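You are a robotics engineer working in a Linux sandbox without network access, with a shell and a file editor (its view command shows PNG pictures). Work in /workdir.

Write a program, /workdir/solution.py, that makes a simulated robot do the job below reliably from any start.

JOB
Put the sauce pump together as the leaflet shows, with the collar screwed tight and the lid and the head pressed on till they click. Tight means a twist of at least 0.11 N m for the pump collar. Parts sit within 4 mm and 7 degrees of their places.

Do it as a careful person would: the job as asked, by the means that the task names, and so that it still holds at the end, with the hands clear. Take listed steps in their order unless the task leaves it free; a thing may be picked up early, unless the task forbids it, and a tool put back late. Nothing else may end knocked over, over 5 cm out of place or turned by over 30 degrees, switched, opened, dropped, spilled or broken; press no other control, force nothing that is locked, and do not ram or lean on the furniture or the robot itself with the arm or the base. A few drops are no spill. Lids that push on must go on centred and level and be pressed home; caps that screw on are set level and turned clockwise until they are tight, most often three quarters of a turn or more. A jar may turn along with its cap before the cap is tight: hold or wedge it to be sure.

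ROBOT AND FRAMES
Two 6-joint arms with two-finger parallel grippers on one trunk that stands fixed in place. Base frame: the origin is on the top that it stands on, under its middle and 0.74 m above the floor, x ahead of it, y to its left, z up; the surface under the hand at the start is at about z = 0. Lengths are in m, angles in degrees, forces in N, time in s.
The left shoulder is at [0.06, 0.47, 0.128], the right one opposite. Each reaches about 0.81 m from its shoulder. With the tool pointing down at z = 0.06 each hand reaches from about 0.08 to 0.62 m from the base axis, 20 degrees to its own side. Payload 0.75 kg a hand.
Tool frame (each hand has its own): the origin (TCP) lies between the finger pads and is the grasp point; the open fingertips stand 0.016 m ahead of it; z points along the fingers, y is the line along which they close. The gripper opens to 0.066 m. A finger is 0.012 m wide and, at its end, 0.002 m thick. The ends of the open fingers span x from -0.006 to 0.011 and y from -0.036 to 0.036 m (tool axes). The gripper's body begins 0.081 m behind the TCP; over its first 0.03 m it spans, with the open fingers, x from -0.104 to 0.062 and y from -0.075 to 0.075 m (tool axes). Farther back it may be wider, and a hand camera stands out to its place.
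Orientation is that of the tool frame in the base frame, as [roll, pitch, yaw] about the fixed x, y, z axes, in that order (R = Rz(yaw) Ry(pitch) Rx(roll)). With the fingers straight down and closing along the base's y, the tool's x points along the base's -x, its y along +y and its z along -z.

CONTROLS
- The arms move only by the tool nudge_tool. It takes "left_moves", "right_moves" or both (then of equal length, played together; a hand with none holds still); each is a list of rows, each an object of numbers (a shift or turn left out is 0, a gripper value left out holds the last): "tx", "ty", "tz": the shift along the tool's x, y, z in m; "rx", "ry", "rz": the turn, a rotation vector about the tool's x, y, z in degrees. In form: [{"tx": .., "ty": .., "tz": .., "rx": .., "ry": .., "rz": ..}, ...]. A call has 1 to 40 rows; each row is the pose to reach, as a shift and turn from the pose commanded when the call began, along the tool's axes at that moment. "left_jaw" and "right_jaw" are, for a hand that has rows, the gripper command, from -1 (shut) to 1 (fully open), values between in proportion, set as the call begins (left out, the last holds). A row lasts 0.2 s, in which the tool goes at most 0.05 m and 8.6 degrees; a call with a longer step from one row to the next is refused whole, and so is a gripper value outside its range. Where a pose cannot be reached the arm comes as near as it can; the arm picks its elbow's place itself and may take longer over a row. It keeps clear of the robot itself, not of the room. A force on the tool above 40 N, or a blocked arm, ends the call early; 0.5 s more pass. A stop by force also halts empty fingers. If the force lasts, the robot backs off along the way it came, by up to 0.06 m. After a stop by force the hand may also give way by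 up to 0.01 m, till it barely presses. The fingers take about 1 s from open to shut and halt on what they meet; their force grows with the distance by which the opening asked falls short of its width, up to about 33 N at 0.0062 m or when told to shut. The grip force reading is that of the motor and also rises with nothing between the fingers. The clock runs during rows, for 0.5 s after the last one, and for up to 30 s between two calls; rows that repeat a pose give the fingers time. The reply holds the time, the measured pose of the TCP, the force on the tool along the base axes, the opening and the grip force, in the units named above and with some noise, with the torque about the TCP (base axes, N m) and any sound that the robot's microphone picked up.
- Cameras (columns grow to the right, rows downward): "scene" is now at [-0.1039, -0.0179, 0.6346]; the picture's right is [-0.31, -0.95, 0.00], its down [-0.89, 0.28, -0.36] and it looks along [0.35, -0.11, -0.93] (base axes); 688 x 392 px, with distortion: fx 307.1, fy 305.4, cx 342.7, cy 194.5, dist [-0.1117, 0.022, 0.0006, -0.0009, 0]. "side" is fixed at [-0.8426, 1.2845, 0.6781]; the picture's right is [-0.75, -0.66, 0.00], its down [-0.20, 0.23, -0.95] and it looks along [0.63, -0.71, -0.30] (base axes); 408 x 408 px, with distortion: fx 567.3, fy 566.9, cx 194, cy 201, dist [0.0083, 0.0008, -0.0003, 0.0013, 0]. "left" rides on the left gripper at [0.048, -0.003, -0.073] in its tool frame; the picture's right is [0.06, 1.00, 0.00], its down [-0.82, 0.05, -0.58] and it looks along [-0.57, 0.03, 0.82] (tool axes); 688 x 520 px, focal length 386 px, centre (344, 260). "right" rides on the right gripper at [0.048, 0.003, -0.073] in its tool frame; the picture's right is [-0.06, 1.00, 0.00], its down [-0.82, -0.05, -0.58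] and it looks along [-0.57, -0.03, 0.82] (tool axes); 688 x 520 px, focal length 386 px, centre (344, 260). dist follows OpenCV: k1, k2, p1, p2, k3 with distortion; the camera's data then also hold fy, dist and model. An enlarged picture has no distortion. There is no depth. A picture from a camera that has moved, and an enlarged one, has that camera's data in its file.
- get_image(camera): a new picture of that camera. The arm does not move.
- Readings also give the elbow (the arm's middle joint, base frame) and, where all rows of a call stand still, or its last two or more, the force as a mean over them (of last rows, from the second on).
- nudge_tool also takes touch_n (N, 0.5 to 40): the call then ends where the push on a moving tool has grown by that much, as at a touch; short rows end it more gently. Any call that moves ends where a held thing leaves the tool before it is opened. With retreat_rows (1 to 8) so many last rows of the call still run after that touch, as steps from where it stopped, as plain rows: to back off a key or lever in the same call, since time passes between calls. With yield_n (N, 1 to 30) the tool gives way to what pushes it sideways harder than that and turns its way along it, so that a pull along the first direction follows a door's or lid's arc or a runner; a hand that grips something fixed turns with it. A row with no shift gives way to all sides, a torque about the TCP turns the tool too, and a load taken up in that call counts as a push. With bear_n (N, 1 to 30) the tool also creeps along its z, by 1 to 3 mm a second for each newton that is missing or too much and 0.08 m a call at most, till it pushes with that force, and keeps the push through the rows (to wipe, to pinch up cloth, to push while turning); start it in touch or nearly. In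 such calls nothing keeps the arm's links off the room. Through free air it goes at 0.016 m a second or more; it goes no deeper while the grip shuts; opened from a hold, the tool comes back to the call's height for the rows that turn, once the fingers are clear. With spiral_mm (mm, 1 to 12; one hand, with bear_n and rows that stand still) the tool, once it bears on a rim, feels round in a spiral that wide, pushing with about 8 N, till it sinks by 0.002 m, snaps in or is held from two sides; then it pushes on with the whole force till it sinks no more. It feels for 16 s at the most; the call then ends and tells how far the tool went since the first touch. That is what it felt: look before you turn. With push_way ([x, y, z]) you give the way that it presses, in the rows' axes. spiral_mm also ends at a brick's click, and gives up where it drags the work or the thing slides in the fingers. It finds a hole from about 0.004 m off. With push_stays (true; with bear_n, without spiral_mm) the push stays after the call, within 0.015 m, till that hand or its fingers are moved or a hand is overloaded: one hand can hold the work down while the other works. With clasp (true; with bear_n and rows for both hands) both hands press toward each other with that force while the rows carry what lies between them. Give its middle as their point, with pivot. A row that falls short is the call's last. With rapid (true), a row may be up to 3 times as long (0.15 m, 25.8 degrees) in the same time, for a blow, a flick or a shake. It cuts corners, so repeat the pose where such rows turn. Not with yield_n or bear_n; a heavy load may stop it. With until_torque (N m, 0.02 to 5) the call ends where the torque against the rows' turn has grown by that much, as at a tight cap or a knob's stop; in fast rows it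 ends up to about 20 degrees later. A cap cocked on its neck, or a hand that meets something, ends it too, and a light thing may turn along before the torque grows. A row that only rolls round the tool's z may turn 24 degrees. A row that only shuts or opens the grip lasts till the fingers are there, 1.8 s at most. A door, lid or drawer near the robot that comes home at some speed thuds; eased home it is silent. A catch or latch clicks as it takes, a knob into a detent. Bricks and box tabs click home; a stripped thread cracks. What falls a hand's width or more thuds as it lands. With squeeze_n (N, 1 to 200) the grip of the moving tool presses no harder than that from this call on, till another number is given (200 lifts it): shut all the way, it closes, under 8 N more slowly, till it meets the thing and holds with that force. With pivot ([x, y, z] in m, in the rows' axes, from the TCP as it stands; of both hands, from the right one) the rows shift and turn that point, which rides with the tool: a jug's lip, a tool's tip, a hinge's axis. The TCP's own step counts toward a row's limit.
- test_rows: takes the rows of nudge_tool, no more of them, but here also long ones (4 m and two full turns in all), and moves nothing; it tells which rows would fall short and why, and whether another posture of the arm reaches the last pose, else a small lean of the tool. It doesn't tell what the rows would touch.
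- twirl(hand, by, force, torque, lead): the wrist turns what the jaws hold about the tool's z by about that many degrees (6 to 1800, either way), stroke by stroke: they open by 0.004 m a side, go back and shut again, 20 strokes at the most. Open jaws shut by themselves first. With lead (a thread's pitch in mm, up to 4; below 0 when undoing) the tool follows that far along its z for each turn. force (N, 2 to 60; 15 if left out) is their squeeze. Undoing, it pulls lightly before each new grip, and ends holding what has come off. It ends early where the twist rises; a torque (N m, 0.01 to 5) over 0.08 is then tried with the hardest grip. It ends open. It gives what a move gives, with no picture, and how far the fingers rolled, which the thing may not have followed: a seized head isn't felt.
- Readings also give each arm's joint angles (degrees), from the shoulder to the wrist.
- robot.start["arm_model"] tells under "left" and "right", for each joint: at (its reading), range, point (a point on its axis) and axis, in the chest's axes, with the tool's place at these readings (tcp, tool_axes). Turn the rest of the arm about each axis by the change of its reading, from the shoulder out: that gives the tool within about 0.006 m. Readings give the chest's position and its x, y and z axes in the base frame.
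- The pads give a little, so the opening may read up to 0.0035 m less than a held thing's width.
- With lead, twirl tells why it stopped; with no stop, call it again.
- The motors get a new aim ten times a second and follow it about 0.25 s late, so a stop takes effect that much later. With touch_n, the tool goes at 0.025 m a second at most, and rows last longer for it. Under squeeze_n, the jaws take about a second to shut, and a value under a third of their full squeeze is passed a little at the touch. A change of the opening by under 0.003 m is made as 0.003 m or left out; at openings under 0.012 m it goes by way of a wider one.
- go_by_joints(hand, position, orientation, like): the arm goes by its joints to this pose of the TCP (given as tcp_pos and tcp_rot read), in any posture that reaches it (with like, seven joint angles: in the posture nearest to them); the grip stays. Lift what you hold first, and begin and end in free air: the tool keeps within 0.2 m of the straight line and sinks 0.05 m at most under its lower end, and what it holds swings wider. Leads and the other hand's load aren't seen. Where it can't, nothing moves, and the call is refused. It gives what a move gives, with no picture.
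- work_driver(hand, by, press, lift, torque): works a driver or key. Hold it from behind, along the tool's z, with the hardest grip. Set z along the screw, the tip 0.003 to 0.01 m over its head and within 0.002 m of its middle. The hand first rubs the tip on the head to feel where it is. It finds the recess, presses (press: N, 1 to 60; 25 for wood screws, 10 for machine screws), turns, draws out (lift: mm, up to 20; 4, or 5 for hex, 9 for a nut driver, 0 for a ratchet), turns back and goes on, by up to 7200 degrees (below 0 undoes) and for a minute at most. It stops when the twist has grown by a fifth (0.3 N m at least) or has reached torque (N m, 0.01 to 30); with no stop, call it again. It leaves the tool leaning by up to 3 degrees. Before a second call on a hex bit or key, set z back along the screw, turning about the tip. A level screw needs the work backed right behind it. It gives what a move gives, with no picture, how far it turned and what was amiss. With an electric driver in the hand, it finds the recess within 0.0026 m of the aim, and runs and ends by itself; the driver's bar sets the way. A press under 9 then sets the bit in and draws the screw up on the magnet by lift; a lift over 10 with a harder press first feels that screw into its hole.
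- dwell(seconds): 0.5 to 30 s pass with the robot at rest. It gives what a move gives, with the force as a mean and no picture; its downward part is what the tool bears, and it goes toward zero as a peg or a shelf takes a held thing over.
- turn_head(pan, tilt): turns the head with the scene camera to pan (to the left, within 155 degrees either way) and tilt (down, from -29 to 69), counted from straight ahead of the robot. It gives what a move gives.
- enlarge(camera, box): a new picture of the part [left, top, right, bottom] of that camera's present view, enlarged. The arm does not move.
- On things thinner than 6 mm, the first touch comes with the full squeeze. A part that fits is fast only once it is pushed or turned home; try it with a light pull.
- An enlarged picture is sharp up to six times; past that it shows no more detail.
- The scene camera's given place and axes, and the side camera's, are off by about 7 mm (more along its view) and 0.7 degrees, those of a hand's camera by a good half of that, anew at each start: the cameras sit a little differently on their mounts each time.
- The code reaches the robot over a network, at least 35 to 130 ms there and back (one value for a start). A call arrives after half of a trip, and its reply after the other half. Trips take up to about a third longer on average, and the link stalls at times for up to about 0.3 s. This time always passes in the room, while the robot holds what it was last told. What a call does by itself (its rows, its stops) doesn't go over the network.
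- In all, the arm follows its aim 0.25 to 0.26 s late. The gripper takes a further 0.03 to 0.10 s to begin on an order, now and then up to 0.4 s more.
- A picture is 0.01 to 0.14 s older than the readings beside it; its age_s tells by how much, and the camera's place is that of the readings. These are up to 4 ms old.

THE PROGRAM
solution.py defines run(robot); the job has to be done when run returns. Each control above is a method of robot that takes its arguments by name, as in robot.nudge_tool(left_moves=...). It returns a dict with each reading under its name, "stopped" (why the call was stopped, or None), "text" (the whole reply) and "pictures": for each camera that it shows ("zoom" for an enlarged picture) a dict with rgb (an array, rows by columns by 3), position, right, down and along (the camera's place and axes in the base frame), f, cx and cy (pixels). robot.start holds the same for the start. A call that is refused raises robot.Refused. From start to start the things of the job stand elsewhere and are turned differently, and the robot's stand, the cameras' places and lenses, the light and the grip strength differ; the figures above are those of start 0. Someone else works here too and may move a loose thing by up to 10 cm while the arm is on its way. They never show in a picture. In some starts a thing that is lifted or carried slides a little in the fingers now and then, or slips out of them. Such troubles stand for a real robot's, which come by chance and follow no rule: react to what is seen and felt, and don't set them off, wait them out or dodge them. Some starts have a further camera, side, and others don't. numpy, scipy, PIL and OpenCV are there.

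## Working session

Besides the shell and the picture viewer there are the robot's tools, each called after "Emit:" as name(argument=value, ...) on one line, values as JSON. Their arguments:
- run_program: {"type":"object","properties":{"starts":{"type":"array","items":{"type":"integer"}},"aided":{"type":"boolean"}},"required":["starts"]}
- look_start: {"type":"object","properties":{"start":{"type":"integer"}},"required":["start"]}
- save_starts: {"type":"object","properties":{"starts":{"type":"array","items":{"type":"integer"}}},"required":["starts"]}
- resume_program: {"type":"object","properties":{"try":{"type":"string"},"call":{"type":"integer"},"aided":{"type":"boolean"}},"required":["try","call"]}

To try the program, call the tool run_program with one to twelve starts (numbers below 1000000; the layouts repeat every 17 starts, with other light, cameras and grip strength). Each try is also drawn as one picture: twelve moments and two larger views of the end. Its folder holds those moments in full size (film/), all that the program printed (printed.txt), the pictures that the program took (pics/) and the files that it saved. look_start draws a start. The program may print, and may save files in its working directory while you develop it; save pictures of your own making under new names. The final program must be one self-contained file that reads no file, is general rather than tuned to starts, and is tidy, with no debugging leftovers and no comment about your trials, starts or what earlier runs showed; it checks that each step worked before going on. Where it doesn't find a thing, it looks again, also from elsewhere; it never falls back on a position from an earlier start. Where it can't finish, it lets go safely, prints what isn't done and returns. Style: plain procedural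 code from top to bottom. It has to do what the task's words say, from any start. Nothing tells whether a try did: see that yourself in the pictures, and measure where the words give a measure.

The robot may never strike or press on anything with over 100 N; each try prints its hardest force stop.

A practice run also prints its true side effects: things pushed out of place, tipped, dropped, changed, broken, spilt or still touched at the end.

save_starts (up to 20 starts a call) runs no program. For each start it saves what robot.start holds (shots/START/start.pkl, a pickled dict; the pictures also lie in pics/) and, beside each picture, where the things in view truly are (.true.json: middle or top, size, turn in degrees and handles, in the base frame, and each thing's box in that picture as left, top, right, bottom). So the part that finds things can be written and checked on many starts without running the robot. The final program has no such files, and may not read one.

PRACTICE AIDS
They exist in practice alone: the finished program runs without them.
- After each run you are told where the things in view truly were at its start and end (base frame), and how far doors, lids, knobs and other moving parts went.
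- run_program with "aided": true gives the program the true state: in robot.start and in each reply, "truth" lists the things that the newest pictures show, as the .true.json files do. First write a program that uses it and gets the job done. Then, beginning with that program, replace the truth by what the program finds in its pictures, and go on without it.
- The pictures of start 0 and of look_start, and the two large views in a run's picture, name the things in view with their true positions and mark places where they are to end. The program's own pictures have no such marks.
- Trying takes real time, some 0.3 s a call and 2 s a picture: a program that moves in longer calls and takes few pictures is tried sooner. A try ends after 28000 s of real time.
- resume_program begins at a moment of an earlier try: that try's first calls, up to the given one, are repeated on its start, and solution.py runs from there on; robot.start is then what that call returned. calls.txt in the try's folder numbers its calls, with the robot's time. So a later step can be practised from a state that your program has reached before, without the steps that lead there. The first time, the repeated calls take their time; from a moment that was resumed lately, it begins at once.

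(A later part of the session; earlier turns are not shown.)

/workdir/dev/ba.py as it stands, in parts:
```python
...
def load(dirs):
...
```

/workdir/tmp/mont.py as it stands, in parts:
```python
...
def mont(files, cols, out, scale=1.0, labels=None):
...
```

View /workdir/tmp/a.png

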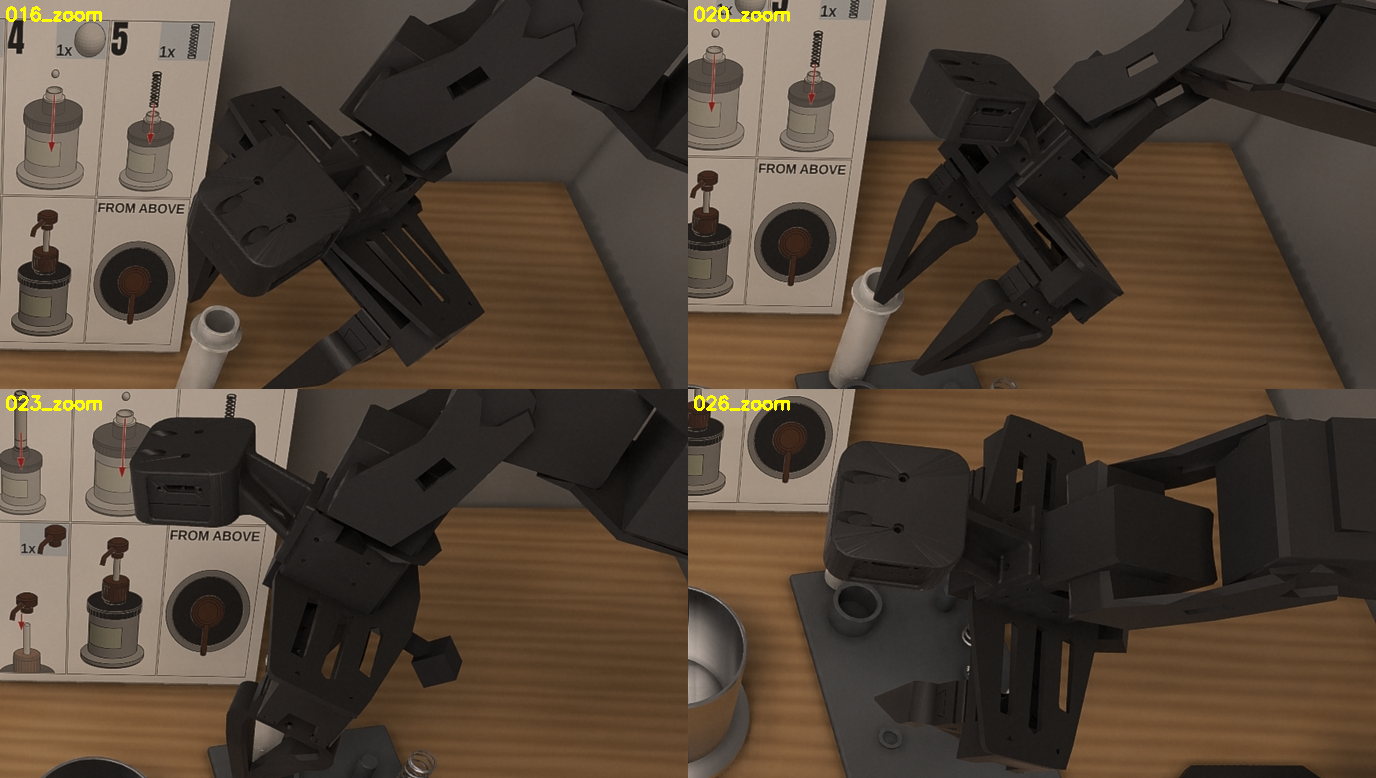

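Emit:
run_program(starts=[7,10,12,13,14,15,16], aided=true)

```text
start 7: the program ran to its end; ended at 36 s after 36 calls; force stops 0; side effects: none; picture: runs/009_start7/film.png
truly, at the start (base frame, m): sauce pot middle [0.157, -0.035, 0.059], turned -39.0 degrees; pump barrel middle [0.246, -0.385, 0.016], turned 2.0 degrees; valve ball middle [0.157, -0.22, 0.015], turned -104.0 degrees; pump spring middle [-0.014, -0.137, 0.01], turned -107.0 degrees; pump plunger middle [0.09, -0.27, 0.058], turned -90.0 degrees; pot lid middle [0.197, 0.249, 0.028], turned 92.0 degrees; pump collar middle [0.037, 0.249, 0.023], turned -170.0 degrees; pump head middle [0.083, 0.12, 0.024], turned -164.0 degrees; label feeder middle [0.126, 0.64, 0.038], turned -90.0 degrees; sauce pump works board middle [0.14, -0.23, 0.017], turned -90.0 degrees
truly, at the end (base frame, m): sauce pot middle [0.157, -0.035, 0.059], turned -39.0 degrees; pump barrel middle [0.246, -0.385, 0.016], turned 2.0 degrees; valve ball middle [0.157, -0.22, 0.015], turned -104.0 degrees; pump spring middle [-0.014, -0.137, 0.01], turned -107.0 degrees; pump plunger middle [0.09, -0.27, 0.058], turned -90.0 degrees; pot lid middle [0.197, 0.249, 0.028], turned 92.0 degrees; pump collar middle [0.037, 0.249, 0.023], turned -170.0 degrees; pump head middle [0.083, 0.12, 0.024], turned -164.0 degrees; sauce pump works board middle [0.14, -0.23, 0.017], turned -90.0 degrees; label feeder middle [0.126, 0.64, 0.038], turned -90.0 degrees; sauce pump cap board middle [0.155, 0.17, 0.009], turned -90.0 degrees; sauce pump leaflet middle [0.401, -0.036, 0.133], turned -90.0 degrees
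none
none
none
none
none
none
none
none
20.83108115196228

start 10: the program ran to its end; ended at 69 s after 52 calls; force stops 0; side effects: none; picture: runs/009_start10/film.png
truly, at the start (base frame, m): sauce pot middle [0.227, -0.056, 0.059], turned -15.0 degrees; pump barrel middle [0.313, -0.304, 0.073], turned 114.0 degrees; pump spring middle [0.153, -0.232, 0.046], turned 146.0 degrees; pump plunger middle [0.179, -0.286, 0.058], turned -92.0 degrees; pot lid middle [0.311, 0.203, 0.028], turned 12.0 degrees; pump collar middle [0.354, 0.079, 0.024], turned -19.0 degrees; pump head middle [0.265, 0.038, 0.016], turned -59.0 degrees; label feeder middle [0.226, 0.64, 0.038], turned -90.0 degrees; sauce pump works board middle [0.23, -0.248, 0.017], turned -92.0 degrees; sauce pump cap board middle [0.255, 0.17, 0.009], turned -90.0 degrees
truly, at the end (base frame, m): sauce pot middle [0.227, -0.056, 0.059], turned -15.0 degrees; pump barrel middle [0.313, -0.304, 0.073], turned 114.0 degrees; valve ball middle [0.253, -0.276, 0.015], turned -21.0 degrees; pump spring middle [0.153, -0.232, 0.046], turned 146.0 degrees; pump plunger middle [0.179, -0.286, 0.058], turned -92.0 degrees; pot lid middle [0.311, 0.203, 0.028], turned 12.0 degrees; pump collar middle [0.354, 0.079, 0.024], turned -19.0 degrees; pump head middle [0.265, 0.038, 0.016], turned -59.0 degrees; sauce pump works board middle [0.23, -0.248, 0.017], turned -92.0 degrees; label feeder middle [0.226, 0.64, 0.038], turned -90.0 degrees; sauce pump cap board middle [0.255, 0.17, 0.009], turned -90.0 degrees
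35.4613893032074

start 12: the program ran to its end; ended at 62 s after 52 calls; force stops 0; side effects: none; picture: runs/009_start12/film.png
truly, at the start (base frame, m): sauce pot middle [0.181, -0.034, 0.059], turned -16.0 degrees; pump barrel middle [0.329, -0.16, 0.073], turned -22.0 degrees; valve ball middle [0.168, -0.207, 0.015], turned -169.0 degrees; pump spring middle [0.276, -0.175, 0.046], turned 58.0 degrees; pump plunger middle [0.185, -0.271, 0.058], turned -93.0 degrees; pot lid middle [0.323, 0.141, 0.028], turned 8.0 degrees; pump collar middle [0.27, 0.264, 0.023], turned -128.0 degrees; pump head middle [0.186, 0.128, 0.024], turned -90.0 degrees; sauce pump leaflet middle [0.495, -0.03, 0.133], turned -90.0 degrees; sauce pump cap board middle [0.255, 0.17, 0.009], turned -90.0 degrees; sauce pump works board middle [0.237, -0.233, 0.017], turned -93.0 degrees
truly, at the end (base frame, m): sauce pot middle [0.181, -0.034, 0.059], turned -16.0 degrees; pump barrel middle [0.329, -0.16, 0.073], turned -22.0 degrees; valve ball middle [0.168, -0.207, 0.015], turned -169.0 degrees; pump spring middle [0.276, -0.175, 0.046], turned 58.0 degrees; pump plunger middle [0.185, -0.271, 0.058], turned -93.0 degrees; pot lid middle [0.323, 0.141, 0.028], turned 8.0 degrees; pump collar middle [0.27, 0.264, 0.023], turned -128.0 degrees; pump head middle [0.186, 0.128, 0.024], turned -90.0 degrees; sauce pump works board middle [0.237, -0.233, 0.017], turned -93.0 degrees; label feeder middle [0.226, 0.64, 0.038], turned -90.0 degrees; sauce pump cap board middle [0.255, 0.17, 0.009], turned -90.0 degrees
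32.04953169822693

start 13: the program ran to its end; ended at 72 s after 52 calls; force stops 0; side effects: none; picture: runs/009_start13/film.png
truly, at the start (base frame, m): sauce pot middle [0.145, -0.013, 0.059], turned -94.0 degrees; pump barrel middle [0.219, -0.164, 0.073], turned 90.0 degrees; valve ball middle [0.267, -0.311, 0.015], turned -23.0 degrees; pump spring middle [0.143, -0.141, 0.038], turned 170.0 degrees; pump plunger middle [0.138, -0.284, 0.058], turned -88.0 degrees; pot lid middle [0.272, 0.213, 0.028], turned 84.0 degrees; pump collar middle [0.096, 0.228, 0.026], turned 115.0 degrees; pump head middle [0.133, 0.115, 0.024], turned -18.0 degrees; sauce pump works board middle [0.187, -0.242, 0.017], turned -88.0 degrees; label feeder middle [0.176, 0.64, 0.038], turned -90.0 degrees; sauce pump leaflet middle [0.453, -0.007, 0.133], turned -90.0 degrees; sauce pump cap board middle [0.205, 0.17, 0.009], turned -90.0 degrees
truly, at the end (base frame, m): sauce pot middle [0.145, -0.013, 0.059], turned -94.0 degrees; pump barrel middle [0.219, -0.164, 0.073], turned 90.0 degrees; valve ball middle [0.267, -0.311, 0.015], turned -23.0 degrees; pump spring middle [0.143, -0.141, 0.038], turned 170.0 degrees; pump plunger middle [0.138, -0.284, 0.058], turned -88.0 degrees; pot lid middle [0.272, 0.213, 0.028], turned 84.0 degrees; pump collar middle [0.096, 0.228, 0.026], turned 115.0 degrees; pump head middle [0.133, 0.115, 0.024], turned -18.0 degrees; sauce pump works board middle [0.187, -0.242, 0.017], turned -88.0 degrees; label feeder middle [0.176, 0.64, 0.038], turned -90.0 degrees; sauce pump cap board middle [0.205, 0.17, 0.009], turned -90.0 degrees
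36.694958209991455

start 14: the program ran to its end; ended at 71 s after 52 calls; force stops 0; side effects: none; picture: runs/009_start14/film.png
truly, at the start (base frame, m): sauce pot middle [0.181, -0.052, 0.059], turned -4.0 degrees; pump barrel middle [0.137, -0.206, 0.073], turned 117.0 degrees; valve ball middle [0.005, -0.272, 0.007], turned -119.0 degrees; pump spring middle [0.373, -0.353, 0.01], turned -175.0 degrees; pump plunger middle [0.19, -0.27, 0.058], turned -90.0 degrees; pot lid middle [0.305, 0.195, 0.028], turned 16.0 degrees; pump collar middle [0.189, 0.211, 0.026], turned -87.0 degrees; pump head middle [0.098, 0.221, 0.018], turned -98.0 degrees; label feeder middle [0.226, 0.64, 0.038], turned -90.0 degrees; sauce pump works board middle [0.24, -0.23, 0.017], turned -90.0 degrees; sauce pump leaflet middle [0.495, -0.03, 0.133], turned -90.0 degrees; sauce pump cap board middle [0.251, 0.172, 0.009], turned -87.0 degrees
truly, at the end (base frame, m): sauce pot middle [0.181, -0.052, 0.059], turned -4.0 degrees; pump barrel middle [0.137, -0.206, 0.073], turned 117.0 degrees; valve ball middle [0.005, -0.272, 0.007], turned -119.0 degrees; pump spring middle [0.373, -0.353, 0.01], turned -175.0 degrees; pump plunger middle [0.19, -0.27, 0.058], turned -90.0 degrees; pot lid middle [0.305, 0.195, 0.028], turned 16.0 degrees; pump collar middle [0.189, 0.211, 0.026], turned -87.0 degrees; pump head middle [0.098, 0.221, 0.018], turned -98.0 degrees; label feeder middle [0.226, 0.64, 0.038], turned -90.0 degrees; sauce pump works board middle [0.24, -0.23, 0.017], turned -90.0 degrees; sauce pump cap board middle [0.251, 0.172, 0.009], turned -87.0 degrees
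37.87471103668213

start 15: the program ran to its end; ended at 60 s after 52 calls; force stops 0; side effects: none; picture: runs/009_start15/film.png
truly, at the start (base frame, m): sauce pot middle [0.196, -0.034, 0.059], turned 153.0 degrees; pump barrel middle [0.292, -0.168, 0.073], turned -86.0 degrees; valve ball middle [0.205, -0.198, 0.015], turned -95.0 degrees; pump spring middle [0.231, -0.259, 0.046], turned -149.0 degrees; pump plunger middle [0.177, -0.273, 0.058], turned -95.0 degrees; pot lid middle [0.315, 0.17, 0.028], turned -90.0 degrees; pump collar middle [0.122, 0.248, 0.022], turned 133.0 degrees; pump head middle [0.07, 0.135, 0.016], turned -146.0 degrees; label feeder middle [0.226, 0.64, 0.038], turned -90.0 degrees; sauce pump works board middle [0.231, -0.238, 0.017], turned -95.0 degrees; sauce pump leaflet middle [0.5, -0.081, 0.133], turned -92.0 degrees; sauce pump cap board middle [0.255, 0.17, 0.009], turned -90.0 degrees
truly, at the end (base frame, m): sauce pot middle [0.196, -0.034, 0.059], turned 153.0 degrees; pump barrel middle [0.292, -0.168, 0.073], turned -86.0 degrees; valve ball middle [0.205, -0.198, 0.015], turned -95.0 degrees; pump spring middle [0.231, -0.259, 0.046], turned -149.0 degrees; pump plunger middle [0.177, -0.273, 0.058], turned -95.0 degrees; pot lid middle [0.315, 0.17, 0.028], turned -90.0 degrees; pump collar middle [0.122, 0.248, 0.022], turned 133.0 degrees; pump head middle [0.07, 0.135, 0.016], turned -146.0 degrees; sauce pump works board middle [0.231, -0.238, 0.017], turned -95.0 degrees; label feeder middle [0.226, 0.64, 0.038], turned -90.0 degrees; sauce pump cap board middle [0.255, 0.17, 0.009], turned -90.0 degrees; sauce pump leaflet middle [0.5, -0.081, 0.133], turned -92.0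 degrees
32.26488757133484

start 16: the program ran to its end; ended at 73 s after 52 calls; force stops 0; side effects: none; picture: runs/009_start16/film.png
truly, at the start (base frame, m): sauce pot middle [0.274, -0.058, 0.059], turned -88.0 degrees; pump barrel middle [0.361, -0.169, 0.073], turned -59.0 degrees; valve ball middle [0.337, -0.223, 0.015], turned -73.0 degrees; pump spring middle [0.417, -0.349, 0.01], turned 1.0 degrees; pump plunger middle [0.29, -0.27, 0.058], turned -90.0 degrees; pot lid middle [0.357, 0.224, 0.028], turned 89.0 degrees; pump collar middle [0.217, 0.248, 0.023], turned 151.0 degrees; pump head middle [0.332, 0.105, 0.017], turned -162.0 degrees; sauce pump cap board middle [0.351, 0.176, 0.009], turned -93.0 degrees; sauce pump leaflet middle [0.597, 0.075, 0.133], turned -92.0 degrees; sauce pump works board middle [0.34, -0.23, 0.017], turned -90.0 degrees
truly, at the end (base frame, m): sauce pot middle [0.274, -0.058, 0.059], turned -88.0 degrees; pump barrel middle [0.361, -0.169, 0.073], turned -59.0 degrees; valve ball middle [0.337, -0.223, 0.015], turned -73.0 degrees; pump spring middle [0.417, -0.349, 0.01], turned 1.0 degrees; pump plunger middle [0.29, -0.27, 0.058], turned -90.0 degrees; pot lid middle [0.357, 0.224, 0.028], turned 89.0 degrees; pump collar middle [0.217, 0.248, 0.023], turned 151.0 degrees; pump head middle [0.332, 0.105, 0.017], turned -162.0 degrees; label feeder middle [0.326, 0.64, 0.038], turned -90.0 degrees; sauce pump works board middle [0.34, -0.23, 0.017], turned -90.0 degrees; sauce pump cap board middle [0.351, 0.176, 0.009], turned -93.0 degrees
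37.268229961395264
```

```bash
cd /workdir; cat > dev/data.py <<'EOF'
import json,glob,pickle,numpy as np,cv2
def pic(f):
    p=json.load(open(f+'.json')); p['rgb']=cv2.imread(f+'.png')[:,:,::-1].copy(); return p
def rundir(s): return sorted(glob.glob(f'/workdir/runs/00[89]_start{s}')+glob.glob(f'/workdir/runs/010_start{s}'))[-1]
def tiles(s): return [pic(f[:-4]) for f in sorted(glob.glob(rundir(s)+'/pics/*zoom.png'))[:6]]
def truth(s):
    d={}
    for k in (s%17,s%17+17):
      for f in sorted(glob.glob(f'/workdir/shots/{k}/pics/*.true.json')):
        for t in json.load(open(f))['things']: d[t['name']]=t
    if s%17==10: d['valve ball']=dict(centre=[0.253,-0.276,0.015],tilt=0,yaw=0)
    return d
EOF
python3 - <<'EOF'
import sys; sys.path[:0]=['/workdir/dev','/workdir/tmp']
from data import *; from mont import mont
ims=[]
for s in range(17):
    T=tiles(s)
    if s==0:
        for p in T: print(p['f'],p['cx'],p['cy'],p['rgb'].shape,p['position'])
    f=900; W,H=1500,1200; M=np.zeros((H,W,3),np.uint8)
    for p in T:
        k=f/p['f']; A=np.array([[k,0,750-k*p['cx']],[0,k,560-k*p['cy']]])
        cv2.warpAffine(p['rgb'],A,(W,H),M,borderMode=cv2.BORDER_TRANSPARENT)
    ims.append(cv2.resize(M[:,:,::-1],None,fx=0.3,fy=0.3,interpolation=cv2.INTER_AREA))
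mont(ims[:16],4,'/workdir/tmp/a.png')
EOF
```

```text
802.9 661.1 505.7 (389, 688, 3) [-0.092, 0.0001, 0.642]
797.3 18.9 504.9 (389, 688, 3) [-0.092, 0.0001, 0.642]
855.1 671.9 150.8 (389, 688, 3) [-0.092, 0.0001, 0.642]
851.0 7.5 150.9 (389, 688, 3) [-0.092, 0.0001, 0.642]
786.3 656.4 -174.7 (389, 688, 3) [-0.092, 0.0001, 0.642]
780.4 23.6 -173.5 (389, 688, 3) [-0.092, 0.0001, 0.642]
```

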